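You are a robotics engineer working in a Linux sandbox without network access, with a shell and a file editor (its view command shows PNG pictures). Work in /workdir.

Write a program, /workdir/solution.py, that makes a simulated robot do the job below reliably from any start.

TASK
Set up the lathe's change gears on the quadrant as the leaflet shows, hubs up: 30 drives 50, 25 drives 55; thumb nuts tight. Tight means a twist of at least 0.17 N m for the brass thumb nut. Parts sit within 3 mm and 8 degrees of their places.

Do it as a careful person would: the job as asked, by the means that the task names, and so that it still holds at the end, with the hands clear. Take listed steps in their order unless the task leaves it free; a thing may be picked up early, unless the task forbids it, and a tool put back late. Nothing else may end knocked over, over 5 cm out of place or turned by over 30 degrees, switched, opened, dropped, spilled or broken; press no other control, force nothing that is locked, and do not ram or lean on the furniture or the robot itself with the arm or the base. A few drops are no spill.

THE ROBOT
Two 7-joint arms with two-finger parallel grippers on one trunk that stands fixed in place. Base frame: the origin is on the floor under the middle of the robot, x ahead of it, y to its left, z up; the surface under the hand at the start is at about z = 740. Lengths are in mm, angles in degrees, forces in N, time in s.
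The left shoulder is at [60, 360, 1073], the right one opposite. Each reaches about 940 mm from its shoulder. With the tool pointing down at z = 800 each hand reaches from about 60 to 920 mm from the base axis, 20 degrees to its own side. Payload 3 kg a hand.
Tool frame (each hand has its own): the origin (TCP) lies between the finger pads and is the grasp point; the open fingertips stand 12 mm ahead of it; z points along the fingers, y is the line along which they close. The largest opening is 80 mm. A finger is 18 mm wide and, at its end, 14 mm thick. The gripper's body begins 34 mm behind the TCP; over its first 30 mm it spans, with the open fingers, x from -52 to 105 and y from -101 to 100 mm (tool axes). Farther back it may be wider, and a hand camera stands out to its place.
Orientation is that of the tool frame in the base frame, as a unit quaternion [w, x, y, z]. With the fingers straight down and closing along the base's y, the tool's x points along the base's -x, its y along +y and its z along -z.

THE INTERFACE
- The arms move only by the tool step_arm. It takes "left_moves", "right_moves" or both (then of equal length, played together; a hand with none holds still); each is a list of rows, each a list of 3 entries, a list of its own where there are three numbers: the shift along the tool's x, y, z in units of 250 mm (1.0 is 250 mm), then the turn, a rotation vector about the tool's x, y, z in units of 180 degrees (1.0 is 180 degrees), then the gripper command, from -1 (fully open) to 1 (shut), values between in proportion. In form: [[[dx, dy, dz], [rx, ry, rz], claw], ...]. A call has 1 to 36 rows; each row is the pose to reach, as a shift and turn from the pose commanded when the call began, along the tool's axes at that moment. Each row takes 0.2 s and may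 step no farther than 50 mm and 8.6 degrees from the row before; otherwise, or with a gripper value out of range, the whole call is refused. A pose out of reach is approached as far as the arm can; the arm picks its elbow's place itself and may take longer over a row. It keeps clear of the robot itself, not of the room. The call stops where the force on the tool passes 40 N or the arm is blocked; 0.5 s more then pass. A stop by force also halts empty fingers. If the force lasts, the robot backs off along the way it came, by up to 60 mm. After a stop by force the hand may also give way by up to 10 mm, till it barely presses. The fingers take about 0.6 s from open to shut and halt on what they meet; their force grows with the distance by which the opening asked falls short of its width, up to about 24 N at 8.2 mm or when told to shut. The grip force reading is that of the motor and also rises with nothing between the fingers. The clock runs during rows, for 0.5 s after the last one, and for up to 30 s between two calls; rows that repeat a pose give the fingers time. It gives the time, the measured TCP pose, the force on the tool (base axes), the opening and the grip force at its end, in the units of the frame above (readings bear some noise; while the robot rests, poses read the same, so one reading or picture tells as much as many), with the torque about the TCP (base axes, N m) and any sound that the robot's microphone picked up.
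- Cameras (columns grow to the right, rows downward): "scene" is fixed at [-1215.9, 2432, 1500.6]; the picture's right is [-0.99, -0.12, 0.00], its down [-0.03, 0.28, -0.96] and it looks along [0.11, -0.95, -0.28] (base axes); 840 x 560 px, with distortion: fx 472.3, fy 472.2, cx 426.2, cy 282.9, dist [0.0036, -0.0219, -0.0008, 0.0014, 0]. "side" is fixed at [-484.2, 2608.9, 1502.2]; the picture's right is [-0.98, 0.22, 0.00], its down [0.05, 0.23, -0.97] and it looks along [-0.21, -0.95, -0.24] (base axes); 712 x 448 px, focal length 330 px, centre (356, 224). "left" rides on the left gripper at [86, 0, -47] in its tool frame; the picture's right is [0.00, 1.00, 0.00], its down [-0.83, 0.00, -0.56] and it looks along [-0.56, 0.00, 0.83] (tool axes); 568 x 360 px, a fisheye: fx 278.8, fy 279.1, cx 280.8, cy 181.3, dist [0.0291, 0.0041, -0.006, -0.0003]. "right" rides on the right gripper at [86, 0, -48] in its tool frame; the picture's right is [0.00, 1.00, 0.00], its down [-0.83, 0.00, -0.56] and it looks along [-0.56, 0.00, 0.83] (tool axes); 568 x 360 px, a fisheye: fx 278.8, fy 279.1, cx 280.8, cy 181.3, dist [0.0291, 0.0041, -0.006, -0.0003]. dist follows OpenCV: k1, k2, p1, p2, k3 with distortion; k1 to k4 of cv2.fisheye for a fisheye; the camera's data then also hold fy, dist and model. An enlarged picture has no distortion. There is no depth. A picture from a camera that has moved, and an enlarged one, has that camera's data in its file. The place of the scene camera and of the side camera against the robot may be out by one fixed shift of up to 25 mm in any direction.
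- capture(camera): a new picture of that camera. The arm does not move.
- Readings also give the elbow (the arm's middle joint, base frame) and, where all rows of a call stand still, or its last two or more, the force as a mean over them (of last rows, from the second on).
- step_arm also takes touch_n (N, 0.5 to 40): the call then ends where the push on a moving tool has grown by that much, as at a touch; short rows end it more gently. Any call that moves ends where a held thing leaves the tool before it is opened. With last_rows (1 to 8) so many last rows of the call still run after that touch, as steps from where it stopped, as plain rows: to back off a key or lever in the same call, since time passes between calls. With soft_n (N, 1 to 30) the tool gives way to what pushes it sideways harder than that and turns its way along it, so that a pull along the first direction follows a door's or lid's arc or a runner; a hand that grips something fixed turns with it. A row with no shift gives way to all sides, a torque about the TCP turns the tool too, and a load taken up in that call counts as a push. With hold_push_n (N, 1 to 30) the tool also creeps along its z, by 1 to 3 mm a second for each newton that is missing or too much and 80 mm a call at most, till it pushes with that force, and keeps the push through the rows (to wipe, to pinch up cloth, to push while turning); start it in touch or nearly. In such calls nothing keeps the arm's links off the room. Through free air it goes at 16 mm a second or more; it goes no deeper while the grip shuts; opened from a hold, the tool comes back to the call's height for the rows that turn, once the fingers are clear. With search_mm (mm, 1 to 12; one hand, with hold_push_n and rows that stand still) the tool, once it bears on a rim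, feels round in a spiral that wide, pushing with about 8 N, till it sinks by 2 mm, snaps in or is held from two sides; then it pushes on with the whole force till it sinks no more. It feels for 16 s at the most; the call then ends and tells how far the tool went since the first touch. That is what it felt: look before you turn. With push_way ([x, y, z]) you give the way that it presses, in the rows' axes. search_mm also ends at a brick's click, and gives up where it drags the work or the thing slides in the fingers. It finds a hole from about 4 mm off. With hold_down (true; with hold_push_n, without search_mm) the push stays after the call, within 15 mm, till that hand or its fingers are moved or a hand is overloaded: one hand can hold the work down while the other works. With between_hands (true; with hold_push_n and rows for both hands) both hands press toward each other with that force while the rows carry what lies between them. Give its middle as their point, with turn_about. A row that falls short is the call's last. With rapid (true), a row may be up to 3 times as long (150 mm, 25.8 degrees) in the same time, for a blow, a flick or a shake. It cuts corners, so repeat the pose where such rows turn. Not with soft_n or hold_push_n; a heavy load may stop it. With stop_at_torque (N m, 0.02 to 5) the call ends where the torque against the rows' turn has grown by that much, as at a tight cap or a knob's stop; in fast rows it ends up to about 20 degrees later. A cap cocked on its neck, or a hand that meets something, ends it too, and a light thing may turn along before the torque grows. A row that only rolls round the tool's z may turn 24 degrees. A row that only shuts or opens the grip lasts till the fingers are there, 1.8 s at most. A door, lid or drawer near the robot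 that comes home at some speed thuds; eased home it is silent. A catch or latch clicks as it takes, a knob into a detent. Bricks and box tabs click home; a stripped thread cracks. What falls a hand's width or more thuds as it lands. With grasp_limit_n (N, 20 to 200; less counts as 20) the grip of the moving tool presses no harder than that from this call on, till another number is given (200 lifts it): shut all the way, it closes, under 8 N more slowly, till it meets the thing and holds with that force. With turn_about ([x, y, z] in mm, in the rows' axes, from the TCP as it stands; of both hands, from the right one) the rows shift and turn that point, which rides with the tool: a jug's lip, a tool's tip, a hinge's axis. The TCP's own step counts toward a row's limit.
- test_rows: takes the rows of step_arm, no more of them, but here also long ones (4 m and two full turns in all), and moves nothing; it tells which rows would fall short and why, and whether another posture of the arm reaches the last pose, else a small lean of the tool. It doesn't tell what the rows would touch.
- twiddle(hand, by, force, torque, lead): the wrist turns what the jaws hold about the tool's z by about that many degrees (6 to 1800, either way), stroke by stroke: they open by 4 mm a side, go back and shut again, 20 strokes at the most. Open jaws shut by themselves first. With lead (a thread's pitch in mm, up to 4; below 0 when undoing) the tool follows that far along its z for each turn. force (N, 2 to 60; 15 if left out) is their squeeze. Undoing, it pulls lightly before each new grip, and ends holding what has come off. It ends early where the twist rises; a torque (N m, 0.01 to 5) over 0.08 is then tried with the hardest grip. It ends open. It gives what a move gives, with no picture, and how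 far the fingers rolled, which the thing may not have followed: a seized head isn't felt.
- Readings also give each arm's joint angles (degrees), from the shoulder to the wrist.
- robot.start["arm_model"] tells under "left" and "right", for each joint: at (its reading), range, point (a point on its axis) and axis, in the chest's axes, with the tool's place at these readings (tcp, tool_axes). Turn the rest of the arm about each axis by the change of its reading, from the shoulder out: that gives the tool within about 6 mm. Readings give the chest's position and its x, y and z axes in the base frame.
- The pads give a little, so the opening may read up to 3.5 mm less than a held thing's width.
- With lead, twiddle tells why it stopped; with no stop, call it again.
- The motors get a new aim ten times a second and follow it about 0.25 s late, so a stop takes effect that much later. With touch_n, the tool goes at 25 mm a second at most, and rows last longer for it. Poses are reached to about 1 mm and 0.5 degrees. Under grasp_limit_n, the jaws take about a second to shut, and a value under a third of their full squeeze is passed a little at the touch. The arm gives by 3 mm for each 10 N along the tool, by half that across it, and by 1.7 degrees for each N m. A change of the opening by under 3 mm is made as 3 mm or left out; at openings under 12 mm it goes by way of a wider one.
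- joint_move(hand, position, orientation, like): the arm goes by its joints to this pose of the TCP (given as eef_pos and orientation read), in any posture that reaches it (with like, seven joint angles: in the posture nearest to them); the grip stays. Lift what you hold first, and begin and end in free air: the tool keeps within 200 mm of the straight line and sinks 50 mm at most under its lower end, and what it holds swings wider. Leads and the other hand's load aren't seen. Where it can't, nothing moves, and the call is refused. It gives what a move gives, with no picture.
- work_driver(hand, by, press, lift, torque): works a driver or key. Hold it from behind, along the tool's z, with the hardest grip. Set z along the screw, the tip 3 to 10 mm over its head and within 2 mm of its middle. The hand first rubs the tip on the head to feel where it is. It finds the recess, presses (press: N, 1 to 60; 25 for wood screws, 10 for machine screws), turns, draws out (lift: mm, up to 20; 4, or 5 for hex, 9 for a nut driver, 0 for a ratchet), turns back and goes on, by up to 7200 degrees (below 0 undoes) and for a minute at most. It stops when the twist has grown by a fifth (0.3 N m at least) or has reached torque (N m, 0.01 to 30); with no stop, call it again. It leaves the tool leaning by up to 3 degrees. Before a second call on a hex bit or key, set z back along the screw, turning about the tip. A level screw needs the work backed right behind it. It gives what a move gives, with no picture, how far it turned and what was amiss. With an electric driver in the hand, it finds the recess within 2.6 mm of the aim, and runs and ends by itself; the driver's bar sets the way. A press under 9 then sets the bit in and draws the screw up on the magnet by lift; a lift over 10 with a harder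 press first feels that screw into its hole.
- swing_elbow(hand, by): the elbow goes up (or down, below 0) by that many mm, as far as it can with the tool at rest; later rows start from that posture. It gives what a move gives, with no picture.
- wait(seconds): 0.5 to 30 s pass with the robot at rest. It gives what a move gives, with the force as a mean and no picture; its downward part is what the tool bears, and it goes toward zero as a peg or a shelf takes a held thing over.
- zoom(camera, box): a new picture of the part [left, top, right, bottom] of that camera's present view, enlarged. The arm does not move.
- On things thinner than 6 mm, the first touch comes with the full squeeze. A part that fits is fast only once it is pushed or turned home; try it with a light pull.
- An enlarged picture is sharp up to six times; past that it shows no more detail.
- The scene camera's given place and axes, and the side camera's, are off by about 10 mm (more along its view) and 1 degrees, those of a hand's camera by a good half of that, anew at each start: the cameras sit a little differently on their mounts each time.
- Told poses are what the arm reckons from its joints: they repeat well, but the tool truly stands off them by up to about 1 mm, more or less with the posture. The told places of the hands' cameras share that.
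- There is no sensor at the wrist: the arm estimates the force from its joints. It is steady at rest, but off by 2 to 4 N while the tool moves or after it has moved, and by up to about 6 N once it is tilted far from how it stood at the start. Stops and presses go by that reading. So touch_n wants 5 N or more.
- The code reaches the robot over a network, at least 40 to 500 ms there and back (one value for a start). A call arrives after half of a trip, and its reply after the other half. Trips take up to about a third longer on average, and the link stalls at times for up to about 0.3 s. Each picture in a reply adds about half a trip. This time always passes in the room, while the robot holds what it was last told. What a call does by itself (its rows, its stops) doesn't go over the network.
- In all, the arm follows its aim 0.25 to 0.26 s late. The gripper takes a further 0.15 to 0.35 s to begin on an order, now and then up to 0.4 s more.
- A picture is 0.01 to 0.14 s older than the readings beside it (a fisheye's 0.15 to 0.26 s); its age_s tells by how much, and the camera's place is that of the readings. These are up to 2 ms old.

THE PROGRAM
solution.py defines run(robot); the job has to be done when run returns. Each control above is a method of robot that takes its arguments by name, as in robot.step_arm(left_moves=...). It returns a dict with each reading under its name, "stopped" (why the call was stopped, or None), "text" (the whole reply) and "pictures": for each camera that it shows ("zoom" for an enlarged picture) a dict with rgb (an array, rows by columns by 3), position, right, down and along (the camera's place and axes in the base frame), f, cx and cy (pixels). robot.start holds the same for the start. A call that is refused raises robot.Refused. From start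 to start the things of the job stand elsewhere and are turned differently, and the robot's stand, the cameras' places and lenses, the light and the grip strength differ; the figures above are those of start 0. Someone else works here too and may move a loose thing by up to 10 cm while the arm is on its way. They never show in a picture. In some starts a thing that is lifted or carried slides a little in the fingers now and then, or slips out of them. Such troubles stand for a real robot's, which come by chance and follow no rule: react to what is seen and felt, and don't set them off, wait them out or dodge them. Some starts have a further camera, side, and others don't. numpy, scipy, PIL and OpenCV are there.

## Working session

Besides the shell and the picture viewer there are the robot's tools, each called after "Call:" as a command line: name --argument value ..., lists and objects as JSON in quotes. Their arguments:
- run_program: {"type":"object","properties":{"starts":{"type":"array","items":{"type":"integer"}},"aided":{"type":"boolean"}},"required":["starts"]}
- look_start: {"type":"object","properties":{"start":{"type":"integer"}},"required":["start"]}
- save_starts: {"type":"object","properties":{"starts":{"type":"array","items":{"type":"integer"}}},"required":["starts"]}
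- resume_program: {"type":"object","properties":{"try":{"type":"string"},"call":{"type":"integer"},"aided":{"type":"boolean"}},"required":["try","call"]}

Start 0 reads:
time_s: 0.0
left_eef_pos: [593.7, 252.7, 1079.4]
left_orientation: [0.0, -0.001, 1.0, 0.0]
left_ft_force: [0.0, 0.0, 0.0]
left_torque: [0.0, 0.0, 0.0]
left_gripper_width: 80.0
left_grasp_force: 0.0
left_joint angles: [7.1, -0.9, 4.3, 118.4, 0.1, 62.5, 11.4]
left_elbow: [136.0, 344.0, 1389.9]
right_eef_pos: [434.1, -216.8, 1064.8]
right_orientation: [0.0, -0.001, 1.0, 0.0]
right_ft_force: [0.0, 0.0, 0.0]
right_torque: [0.0, 0.0, 0.0]
right_gripper_width: 80.0
right_grasp_force: 0.1
right_joint angles: [-7.7, -28.4, 26.8, 145.2, 14.1, 61.4, 9.3]
right_elbow: [-19.9, -312.0, 1386.1]
chest position: [-0.1, -0.1, 1073.0]
chest axes: [[1.0, 0.0004, 0.0], [-0.0004, 1.0, 0.0], [0.0, 0.0, 1.0]]
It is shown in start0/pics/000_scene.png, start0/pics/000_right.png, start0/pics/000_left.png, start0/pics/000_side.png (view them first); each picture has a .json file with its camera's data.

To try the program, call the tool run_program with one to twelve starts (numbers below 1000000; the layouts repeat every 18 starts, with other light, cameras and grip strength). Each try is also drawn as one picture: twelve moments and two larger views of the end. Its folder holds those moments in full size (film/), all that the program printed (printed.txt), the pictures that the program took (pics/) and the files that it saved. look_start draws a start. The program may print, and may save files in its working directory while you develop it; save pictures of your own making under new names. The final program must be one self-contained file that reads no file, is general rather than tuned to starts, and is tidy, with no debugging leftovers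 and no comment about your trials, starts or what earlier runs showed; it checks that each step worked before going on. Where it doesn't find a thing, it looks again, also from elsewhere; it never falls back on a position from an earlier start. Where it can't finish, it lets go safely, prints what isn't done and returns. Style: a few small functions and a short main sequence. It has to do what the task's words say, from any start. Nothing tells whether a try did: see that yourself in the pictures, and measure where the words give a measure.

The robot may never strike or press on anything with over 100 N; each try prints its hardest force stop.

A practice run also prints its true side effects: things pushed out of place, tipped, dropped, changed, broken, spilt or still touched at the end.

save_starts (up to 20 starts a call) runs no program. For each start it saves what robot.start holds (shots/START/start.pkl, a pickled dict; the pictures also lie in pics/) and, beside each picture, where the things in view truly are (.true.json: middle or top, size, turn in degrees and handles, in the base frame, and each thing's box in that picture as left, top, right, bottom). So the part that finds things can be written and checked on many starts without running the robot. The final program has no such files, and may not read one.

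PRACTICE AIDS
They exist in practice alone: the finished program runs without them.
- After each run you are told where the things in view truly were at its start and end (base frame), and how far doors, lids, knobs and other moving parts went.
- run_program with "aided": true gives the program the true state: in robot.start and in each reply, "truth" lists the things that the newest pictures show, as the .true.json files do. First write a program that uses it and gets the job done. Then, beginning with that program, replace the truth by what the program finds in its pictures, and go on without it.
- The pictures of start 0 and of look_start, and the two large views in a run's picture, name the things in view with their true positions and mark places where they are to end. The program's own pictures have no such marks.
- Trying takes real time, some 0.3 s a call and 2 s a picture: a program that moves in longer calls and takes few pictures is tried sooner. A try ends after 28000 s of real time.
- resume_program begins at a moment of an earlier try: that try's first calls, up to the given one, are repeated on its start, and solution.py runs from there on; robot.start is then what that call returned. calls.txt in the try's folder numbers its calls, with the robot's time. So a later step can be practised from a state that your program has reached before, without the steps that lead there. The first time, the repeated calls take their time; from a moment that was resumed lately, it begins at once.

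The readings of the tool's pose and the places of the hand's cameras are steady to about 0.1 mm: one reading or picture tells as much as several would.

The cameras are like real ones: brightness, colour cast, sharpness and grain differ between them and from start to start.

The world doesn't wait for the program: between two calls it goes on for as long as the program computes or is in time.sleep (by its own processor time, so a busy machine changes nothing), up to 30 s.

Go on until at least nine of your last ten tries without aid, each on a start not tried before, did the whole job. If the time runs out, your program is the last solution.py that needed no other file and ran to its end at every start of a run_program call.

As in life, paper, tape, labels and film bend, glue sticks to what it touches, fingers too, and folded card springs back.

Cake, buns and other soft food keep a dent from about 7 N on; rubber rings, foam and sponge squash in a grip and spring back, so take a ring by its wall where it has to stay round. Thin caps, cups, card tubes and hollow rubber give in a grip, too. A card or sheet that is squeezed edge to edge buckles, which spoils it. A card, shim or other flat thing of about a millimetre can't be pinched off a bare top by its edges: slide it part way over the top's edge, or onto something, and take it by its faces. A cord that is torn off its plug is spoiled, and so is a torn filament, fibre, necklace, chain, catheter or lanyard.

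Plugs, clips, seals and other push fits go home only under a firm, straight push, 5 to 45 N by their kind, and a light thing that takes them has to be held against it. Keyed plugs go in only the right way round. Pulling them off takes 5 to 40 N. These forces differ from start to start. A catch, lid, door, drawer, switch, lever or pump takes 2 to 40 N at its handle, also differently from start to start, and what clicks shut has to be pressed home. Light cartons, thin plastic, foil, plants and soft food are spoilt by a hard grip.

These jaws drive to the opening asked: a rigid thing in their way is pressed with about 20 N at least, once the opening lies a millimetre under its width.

```bash
cd /workdir; ls -laR . | head -50; cat start0/pics/*.json; nproc; free -g; python3 -c "import cv2, scipy, numpy; print(cv2.__version__, scipy.__version__, numpy.__version__)"; pip list 2>/dev/null
```

```text
.:
total 16
drwxr-xr-x  4 agent agent 4096 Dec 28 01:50 .
drwxr-xr-x 22 root  root  4096 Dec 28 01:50 ..
drwxr-xr-x  2 agent agent 4096 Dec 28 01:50 pics
drwxr-xr-x  3 agent agent 4096 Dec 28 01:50 start0

./pics:
total 8
drwxr-xr-x 2 agent agent 4096 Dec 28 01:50 .
drwxr-xr-x 4 agent agent 4096 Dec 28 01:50 ..

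./start0:
total 12
drwxr-xr-x 3 agent agent 4096 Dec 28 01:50 .
drwxr-xr-x 4 agent agent 4096 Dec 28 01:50 ..
drwxr-xr-x 2 agent agent 4096 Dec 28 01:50 pics

./start0/pics:
total 1608
drwxr-xr-x 2 agent agent   4096 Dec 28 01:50 .
drwxr-xr-x 3 agent agent   4096 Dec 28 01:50 ..
-rw-r--r-- 1 agent agent    269 Jan  1  1970 000_left.json
-rw-r--r-- 1 agent agent 334733 Jan  1  1970 000_left.png
-rw-r--r-- 1 agent agent    270 Jan  1  1970 000_right.json
-rw-r--r-- 1 agent agent 270442 Jan  1  1970 000_right.png
-rw-r--r-- 1 agent agent    277 Jan  1  1970 000_scene.json
-rw-r--r-- 1 agent agent 568866 Jan  1  1970 000_scene.png
-rw-r--r-- 1 agent agent    196 Jan  1  1970 000_side.json
-rw-r--r-- 1 agent agent 441481 Jan  1  1970 000_side.png
{"position": [507.0, 254.0, 1126.6], "right": [-0.0016, 1.0, 0.0012], "down": [0.8259, 0.0007, 0.5639], "along": [0.5639, 0.0019, -0.8259], "f": 278.8, "cx": 280.8, "cy": 181.3, "fy": 279.1, "dist": [0.0291, 0.0041, -0.006, -0.0003], "model": "fisheye", "age_s": 0.197}{"position": [348.1, -217.3, 1112.3], "right": [-0.0016, 1.0, 0.0013], "down": [0.8267, 0.0006, 0.5627], "along": [0.5626, 0.0021, -0.8267], "f": 278.8, "cx": 280.8, "cy": 181.3, "fy": 279.1, "dist": [0.0291, 0.0041, -0.006, -0.0003], "model": "fisheye", "age_s": 0.214}{"position": [-1215.9, 2432.0, 1500.6], "right": [-0.993, -0.1182, 0.0], "down": [-0.0328, 0.2758, -0.9607], "along": [0.1136, -0.9539, -0.2777], "f": 472.3, "cx": 426.2, "cy": 282.9, "fy": 472.2, "dist": [0.0036, -0.0219, -0.0008, 0.0014, 0], "model": "radial", "age_s": 0.11}{"position": [-484.2, 2608.9, 1502.2], "right": [-0.9755, 0.22, 0.0], "down": [0.0521, 0.2311, -0.9715], "along": [-0.2137, -0.9477, -0.2369], "f": 330.1, "cx": 356.0, "cy": 224.0, "age_s": 0.097}2
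               total        used        free      shared  buff/cache   available
Mem:               3           0           3           0           0           3
Swap:              0           0           0
4.12.0 1.16.1 2.3.5
```

View /workdir/start0/pics/000_scene.png

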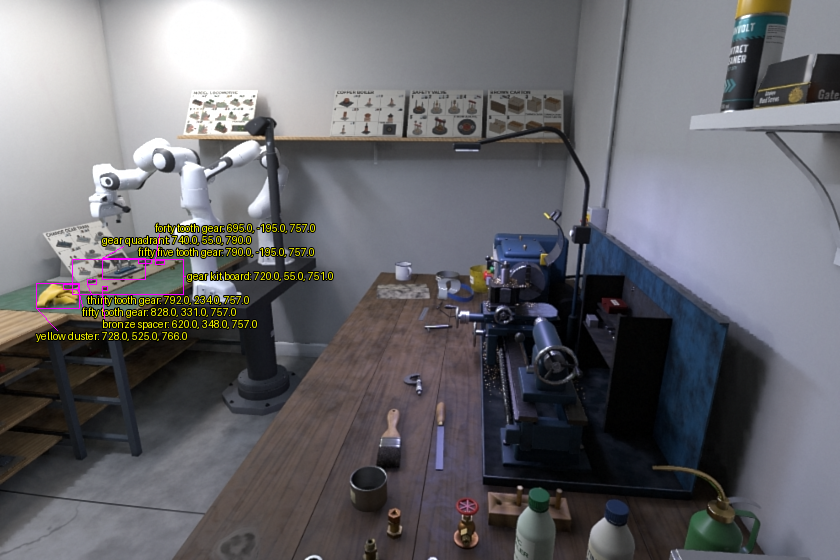

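View /workdir/start0/pics/000_right.png

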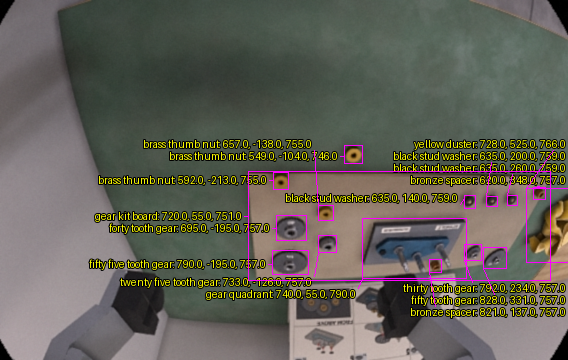

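View /workdir/start0/pics/000_left.png

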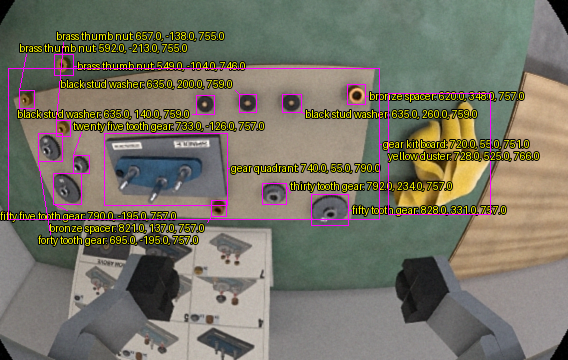

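View /workdir/start0/pics/000_side.png

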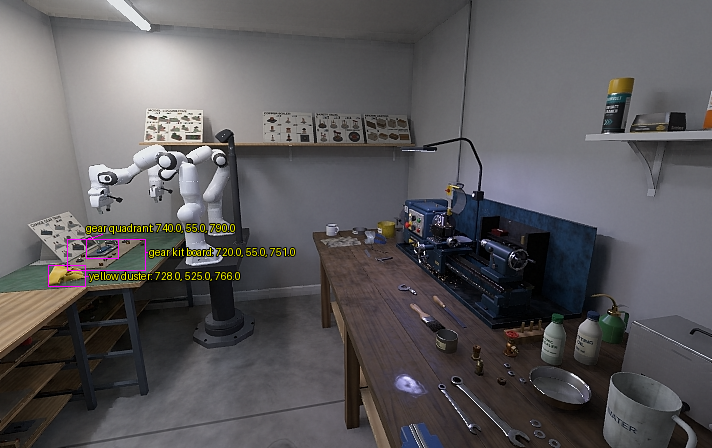

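Call:
save_starts --starts '[0,1,2,3,4,5,6,7,8,9,10,11,12,13,14,15,16,17]'

```text
shots/0: start.pkl, pics/000_scene.true.json, pics/000_right.true.json, pics/000_left.true.json, pics/000_side.true.json
shots/1: start.pkl, pics/000_scene.true.json, pics/000_right.true.json, pics/000_left.true.json, pics/000_side.true.json
shots/2: start.pkl, pics/000_scene.true.json, pics/000_right.true.json, pics/000_left.true.json, pics/000_side.true.json
shots/3: start.pkl, pics/000_scene.true.json, pics/000_right.true.json, pics/000_left.true.json, pics/000_side.true.json
shots/4: start.pkl, pics/000_scene.true.json, pics/000_right.true.json, pics/000_left.true.json, pics/000_side.true.json
shots/5: start.pkl, pics/000_scene.true.json, pics/000_right.true.json, pics/000_left.true.json, pics/000_side.true.json
shots/6: start.pkl, pics/000_scene.true.json, pics/000_right.true.json, pics/000_left.true.json, pics/000_side.true.json
shots/7: start.pkl, pics/000_scene.true.json, pics/000_right.true.json, pics/000_left.true.json, pics/000_side.true.json
shots/8: start.pkl, pics/000_scene.true.json, pics/000_right.true.json, pics/000_left.true.json, pics/000_side.true.json
shots/9: start.pkl, pics/000_scene.true.json, pics/000_right.true.json, pics/000_left.true.json, pics/000_side.true.json
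shots/10: start.pkl, pics/000_scene.true.json, pics/000_right.true.json, pics/000_left.true.json, pics/000_side.true.json
shots/11: start.pkl, pics/000_scene.true.json, pics/000_right.true.json, pics/000_left.true.json, pics/000_side.true.json
shots/12: start.pkl, pics/000_scene.true.json, pics/000_right.true.json, pics/000_left.true.json, pics/000_side.true.json
shots/13: start.pkl, pics/000_scene.true.json, pics/000_right.true.json, pics/000_left.true.json, pics/000_side.true.json
shots/14: start.pkl, pics/000_scene.true.json, pics/000_right.true.json, pics/000_left.true.json, pics/000_side.true.json
shots/15: start.pkl, pics/000_scene.true.json, pics/000_right.true.json, pics/000_left.true.json, pics/000_side.true.json
shots/16: start.pkl, pics/000_scene.true.json, pics/000_right.true.json, pics/000_left.true.json, pics/000_side.true.json
shots/17: start.pkl, pics/000_scene.true.json, pics/000_right.true.json, pics/000_left.true.json, pics/000_side.true.json
```

```bash
cd /workdir; ls -R shots/0; cat shots/0/pics/000_left.true.json; echo; cat shots/0/pics/000_right.true.json; python3 -c "
import pickle
d=pickle.load(open('shots/0/start.pkl','rb'))
for k,v in d.items():
    if k=='pictures':
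        for c,p in v.items(): print(c,{a:(b if a!='rgb' else b.shape) for a,b in p.items()})
    else: print(k,v)
"
```

```text
shots/0:
pics
start.pkl

shots/0/pics:
000_left.json
000_left.png
000_left.true.json
000_right.json
000_right.png
000_right.true.json
000_scene.json
000_scene.png
000_scene.true.json
000_side.json
000_side.png
000_side.true.json
{"time_s": 0.0, "things": [{"name": "twenty five tooth gear", "centre": [733.0, -126.0, 757.0], "size": [34.0, 34.0, 17.0], "yaw": -99.0, "tilt": 0, "foot_top_z": [749.0, 766.0], "box": [73, 155, 89, 173]}, {"name": "thirty tooth gear", "centre": [792.0, 234.0, 757.0], "size": [40.0, 40.0, 17.0], "yaw": -170.0, "tilt": 0, "foot_top_z": [749.0, 766.0], "box": [262, 183, 286, 204]}, {"name": "fifty tooth gear", "centre": [828.0, 331.0, 757.0], "size": [65.0, 65.0, 17.0], "yaw": 65.0, "tilt": 0, "foot_top_z": [749.0, 766.0], "box": [311, 194, 348, 225]}, {"name": "fifty five tooth gear", "centre": [790.0, -195.0, 757.0], "size": [71.0, 71.0, 17.0], "yaw": -90.0, "tilt": 0, "foot_top_z": [749.0, 766.0], "box": [53, 173, 81, 204]}, {"name": "bronze spacer", "centre": [620.0, 348.0, 757.0], "size": [22.0, 22.0, 17.0], "yaw": 19.0, "tilt": 0, "foot_top_z": [749.0, 766.0], "box": [347, 84, 365, 104]}, {"name": "bronze spacer", "centre": [821.0, 137.0, 757.0], "size": [22.0, 22.0, 17.0], "yaw": -170.0, "tilt": 0, "foot_top_z": [749.0, 766.0], "box": [211, 200, 226, 216]}, {"name": "black stud washer", "centre": [635.0, 260.0, 759.0], "size": [24.0, 24.0, 4.0], "yaw": -90.0, "tilt": 0, "foot_top_z": [757.0, 761.0], "box": [282, 94, 301, 112]}, {"name": "black stud washer", "centre": [635.0, 200.0, 759.0], "size": [24.0, 24.0, 4.0], "yaw": -90.0, "tilt": 0, "foot_top_z": [757.0, 761.0], "box": [239, 94, 256, 112]}, {"name": "black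 stud washer", "centre": [635.0, 140.0, 759.0], "size": [24.0, 24.0, 4.0], "yaw": -90.0, "tilt": 0, "foot_top_z": [757.0, 761.0], "box": [196, 95, 214, 114]}, {"name": "brass thumb nut", "centre": [549.0, -104.0, 746.0], "size": [24.0, 24.0, 12.0], "yaw": 71.0, "tilt": 0, "foot_top_z": [740.0, 752.0], "box": [54, 54, 73, 75]}, {"name": "brass thumb nut", "centre": [592.0, -213.0, 755.0], "size": [24.0, 24.0, 12.0], "yaw": 150.0, "tilt": 0, "foot_top_z": [749.0, 761.0], "box": [19, 90, 34, 108]}, {"name": "brass thumb nut", "centre": [657.0, -138.0, 755.0], "size": [24.0, 24.0, 12.0], "yaw": -105.0, "tilt": 0, "foot_top_z": [749.0, 761.0], "box": [56, 120, 70, 136]}, {"name": "gear quadrant", "centre": [740.0, 55.0, 790.0], "size": [200.0, 110.0, 82.0], "yaw": -90.0, "tilt": 0, "foot_top_z": [749.0, 830.0], "box": [104, 133, 227, 205]}, {"name": "forty tooth gear", "centre": [695.0, -195.0, 757.0], "size": [52.0, 52.0, 17.0], "yaw": -90.0, "tilt": 0, "foot_top_z": [749.0, 766.0], "box": [38, 133, 62, 161]}, {"name": "gear kit board", "centre": [720.0, 55.0, 751.0], "size": [640.0, 270.0, 22.0], "yaw": -90.0, "tilt": 0, "foot_top_z": [740.0, 762.0], "box": [8, 68, 379, 219]}, {"name": "yellow duster", "centre": [728.0, 525.0, 766.0], "corners": [[618.0, 539.0, 744.0], [686.0, 443.0, 762.0], [810.0, 476.0, 743.0], [753.0, 613.0, 756.0]], "top_z": 818.0, "own_corners": [[703.0, 480.0, 741.0], [618.0, 539.0, 744.0], [763.0, 518.0, 810.0], [779.0, 438.0, 747.0]], "lies_open": 0.19, "box": [388, 93, 490, 214]}]}
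{"time_s": 0.0, "things": [{"name": "twenty five tooth gear", "centre": [733.0, -126.0, 757.0], "size": [34.0, 34.0, 17.0], "yaw": -99.0, "tilt": 0, "foot_top_z": [749.0, 766.0], "box": [318, 235, 336, 252]}, {"name": "thirty tooth gear", "centre": [792.0, 234.0, 757.0], "size": [40.0, 40.0, 17.0], "yaw": -170.0, "tilt": 0, "foot_top_z": [749.0, 766.0], "box": [464, 244, 481, 260]}, {"name": "fifty tooth gear", "centre": [828.0, 331.0, 757.0], "size": [65.0, 65.0, 17.0], "yaw": 65.0, "tilt": 0, "foot_top_z": [749.0, 766.0], "box": [483, 247, 506, 268]}, {"name": "fifty five tooth gear", "centre": [790.0, -195.0, 757.0], "size": [71.0, 71.0, 17.0], "yaw": -90.0, "tilt": 0, "foot_top_z": [749.0, 766.0], "box": [272, 250, 308, 274]}, {"name": "bronze spacer", "centre": [620.0, 348.0, 757.0], "size": [22.0, 22.0, 17.0], "yaw": 19.0, "tilt": 0, "foot_top_z": [749.0, 766.0], "box": [533, 187, 545, 199]}, {"name": "bronze spacer", "centre": [821.0, 137.0, 757.0], "size": [22.0, 22.0, 17.0], "yaw": -170.0, "tilt": 0, "foot_top_z": [749.0, 766.0], "box": [429, 259, 441, 272]}, {"name": "black stud washer", "centre": [635.0, 260.0, 759.0], "size": [24.0, 24.0, 4.0], "yaw": -90.0, "tilt": 0, "foot_top_z": [757.0, 761.0], "box": [507, 195, 517, 205]}, {"name": "black stud washer", "centre": [635.0, 200.0, 759.0], "size": [24.0, 24.0, 4.0], "yaw": -90.0, "tilt": 0, "foot_top_z": [757.0, 761.0], "box": [486, 196, 497, 206]}, {"name": "black stud washer", "centre": [635.0, 140.0, 759.0], "size": [24.0, 24.0, 4.0], "yaw": -90.0, "tilt": 0, "foot_top_z": [757.0, 761.0], "box": [464, 195, 475, 208]}, {"name": "brass thumb nut", "centre": [549.0, -104.0, 746.0], "size": [24.0, 24.0, 12.0], "yaw": 71.0, "tilt": 0, "foot_top_z": [740.0, 752.0], "box": [344, 145, 362, 163]}, {"name": "brass thumb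 nut", "centre": [592.0, -213.0, 755.0], "size": [24.0, 24.0, 12.0], "yaw": 150.0, "tilt": 0, "foot_top_z": [749.0, 761.0], "box": [273, 172, 288, 189]}, {"name": "brass thumb nut", "centre": [657.0, -138.0, 755.0], "size": [24.0, 24.0, 12.0], "yaw": -105.0, "tilt": 0, "foot_top_z": [749.0, 761.0], "box": [318, 205, 333, 220]}, {"name": "gear quadrant", "centre": [740.0, 55.0, 790.0], "size": [200.0, 110.0, 82.0], "yaw": -90.0, "tilt": 0, "foot_top_z": [749.0, 830.0], "box": [362, 218, 466, 278]}, {"name": "forty tooth gear", "centre": [695.0, -195.0, 757.0], "size": [52.0, 52.0, 17.0], "yaw": -90.0, "tilt": 0, "foot_top_z": [749.0, 766.0], "box": [276, 215, 306, 240]}, {"name": "gear kit board", "centre": [720.0, 55.0, 751.0], "size": [640.0, 270.0, 22.0], "yaw": -90.0, "tilt": 0, "foot_top_z": [740.0, 762.0], "box": [248, 171, 550, 280]}, {"name": "yellow duster", "centre": [728.0, 525.0, 766.0], "corners": [[618.0, 539.0, 744.0], [686.0, 443.0, 762.0], [810.0, 476.0, 743.0], [753.0, 613.0, 756.0]], "top_z": 818.0, "own_corners": [[703.0, 480.0, 741.0], [618.0, 539.0, 744.0], [763.0, 518.0, 810.0], [779.0, 438.0, 747.0]], "lies_open": 0.19, "box": [526, 188, 580, 262]}]}stopped None
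text time_s: 0.0
left_eef_pos: [593.7, 252.7, 1079.4]
left_orientation: [0.0, -0.001, 1.0, 0.0]
left_ft_force: [0.0, 0.0, 0.0]
left_torque: [0.0, 0.0, 0.0]
left_gripper_width: 80.0
left_grasp_force: 0.0
left_joint angles: [7.1, -0.9, 4.3, 118.4, 0.1, 62.5, 11.4]
left_elbow: [136.0, 344.0, 1389.9]
right_eef_pos: [434.1, -216.8, 1064.8]
right_orientation: [0.0, -0.001, 1.0, 0.0]
right_ft_force: [0.0, 0.0, 0.0]
right_torque: [0.0, 0.0, 0.0]
right_gripper_width: 80.0
right_grasp_force: 0.1
right_joint angles: [-7.7, -28.4, 26.8, 145.2, 14.1, 61.4, 9.3]
right_elbow: [-19.9, -312.0, 1386.1]
chest position: [-0.1, -0.1, 1073.0]
chest axes: [[1.0, 0.0004, 0.0], [-0.0004, 1.0, 0.0], [0.0, 0.0, 1.0]]
time_s 0.0
left_eef_pos [593.7, 252.7, 1079.4]
left_orientation [0.0, -0.001, 1.0, 0.0]
left_ft_force [0.0, 0.0, 0.0]
left_torque [0.0, 0.0, 0.0]
left_gripper_width 80.0
left_grasp_force 0.0
left_joint angles [7.1, -0.9, 4.3, 118.4, 0.1, 62.5, 11.4]
left_elbow [136.0, 344.0, 1389.9]
right_eef_pos [434.1, -216.8, 1064.8]
right_orientation [0.0, -0.001, 1.0, 0.0]
right_ft_force [0.0, 0.0, 0.0]
right_torque [0.0, 0.0, 0.0]
right_gripper_width 80.0
right_grasp_force 0.1
right_joint angles [-7.7, -28.4, 26.8, 145.2, 14.1, 61.4, 9.3]
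right_elbow [-19.9, -312.0, 1386.1]
chest position [-0.1, -0.1, 1073.0]
chest axes [[1.0, 0.0004, 0.0], [-0.0004, 1.0, 0.0], [0.0, 0.0, 1.0]]
scene {'position': array([-1215.9,  2432. ,  1500.6]), 'right': array([-0.993 , -0.1182,  0.    ]), 'down': array([-0.0328,  0.2758, -0.9607]), 'along': array([ 0.1136, -0.9539, -0.2777]), 'f': 472.3, 'cx': 426.2, 'cy': 282.9, 'fy': 472.2, 'dist': array([ 0.0036, -0.0219, -0.0008,  0.0014,  0.    ]), 'model': 'radial', 'age_s': 0.11, 'rgb': (560, 840, 3)}
right {'position': array([ 348.1, -217.3, 1112.3]), 'right': array([-0.0016,  1.    ,  0.0013]), 'down': array([8.267e-01, 6.000e-04, 5.627e-01]), 'along': array([ 0.5626,  0.0021, -0.8267]), 'f': 278.8, 'cx': 280.8, 'cy': 181.3, 'fy': 279.1, 'dist': array([ 0.0291,  0.0041, -0.006 , -0.0003]), 'model': 'fisheye', 'age_s': 0.214, 'rgb': (360, 568, 3)}
left {'position': array([ 507. ,  254. , 1126.6]), 'right': array([-0.0016,  1.    ,  0.0012]), 'down': array([8.259e-01, 7.000e-04, 5.639e-01]), 'along': array([ 0.5639,  0.0019, -0.8259]), 'f': 278.8, 'cx': 280.8, 'cy': 181.3, 'fy': 279.1, 'dist': array([ 0.0291,  0.0041, -0.006 , -0.0003]), 'model': 'fisheye', 'age_s': 0.197, 'rgb': (360, 568, 3)}
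side {'position': array([-484.2, 2608.9, 1502.2]), 'right': array([-0.9755,  0.22  ,  0.    ]), 'down': array([ 0.0521,  0.2311, -0.9715]), 'along': array([-0.2137, -0.9477, -0.2369]), 'f': 330.1, 'cx': 356.0, 'cy': 224.0, 'age_s': 0.097, 'rgb': (448, 712, 3)}
arm_model {'left': {'at': [7.1, -0.9, 4.27, 118.35, 0.08, 62.5, 11.35], 'range': [[-164.0, 164.0], [-99.0, 99.0], [-164.0, 164.0], [6.0, 174.0], [-164.0, 164.0], [-33.0, 179.0], [-209.0, 119.0]], 'point': [[60.0, 360.0, 0.0], [60.0, 360.0, 0.0], [55.1, 360.6, 316.0], [136.0, 344.4, 317.2], [507.4, 269.9, 213.4], [507.4, 269.9, 213.4], [593.7, 252.6, 106.4]], 'axis': [[0.0, 0.0, -1.0], [0.1235, 0.9923, 0.0], [0.0155, -0.0019, -0.9999], [0.197, 0.9804, 0.0012], [-0.8701, 0.1743, 0.4611], [0.1964, 0.9805, -0.0001], [-0.0007, 0.0002, 1.0]], 'slides': [False, False, False, False, False, False, False], 'tcp': [593.8, 252.5, 6.4], 'tool_axes': [[-1.0, -0.0005, -0.0007], [-0.0005, 1.0, -0.0002], [0.0007, -0.0002, -1.0]]}, 'right': {'at': [-7.7, -28.39, 26.76, 145.2, 14.11, 61.36, 9.3], 'range': [[-164.0, 164.0], [-99.0, 99.0], [-164.0, 164.0], [6.0, 174.0], [-164.0, 164.0], [-33.0, 179.0], [-209.0, 119.0]], 'point': [[60.0, -360.0, 0.0], [60.0, -360.0, 0.0], [-88.9, -339.9, 278.0], [-19.7, -311.7, 313.0], [347.4, -231.0, 198.9], [347.4, -231.0, 198.9], [434.1, -216.8, 91.8]], 'axis': [[0.0, 0.0, 1.0], [0.1341, 0.991, 0.0], [-0.4712, 0.0637, 0.8797], [-0.2728, 0.938, -0.2141], [0.8657, 0.1422, -0.48], [-0.1622, 0.9868, -0.0001], [-0.0007, -0.0003, -1.0]], 'slides': [False, False, False, False, False, False, False], 'tcp': [434.0, -216.8, -8.2], 'tool_axes': [[-1.0, -0.0005, 0.0007], [-0.0005, 1.0, -0.0003], [-0.0007, -0.0003, -1.0]]}}
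```

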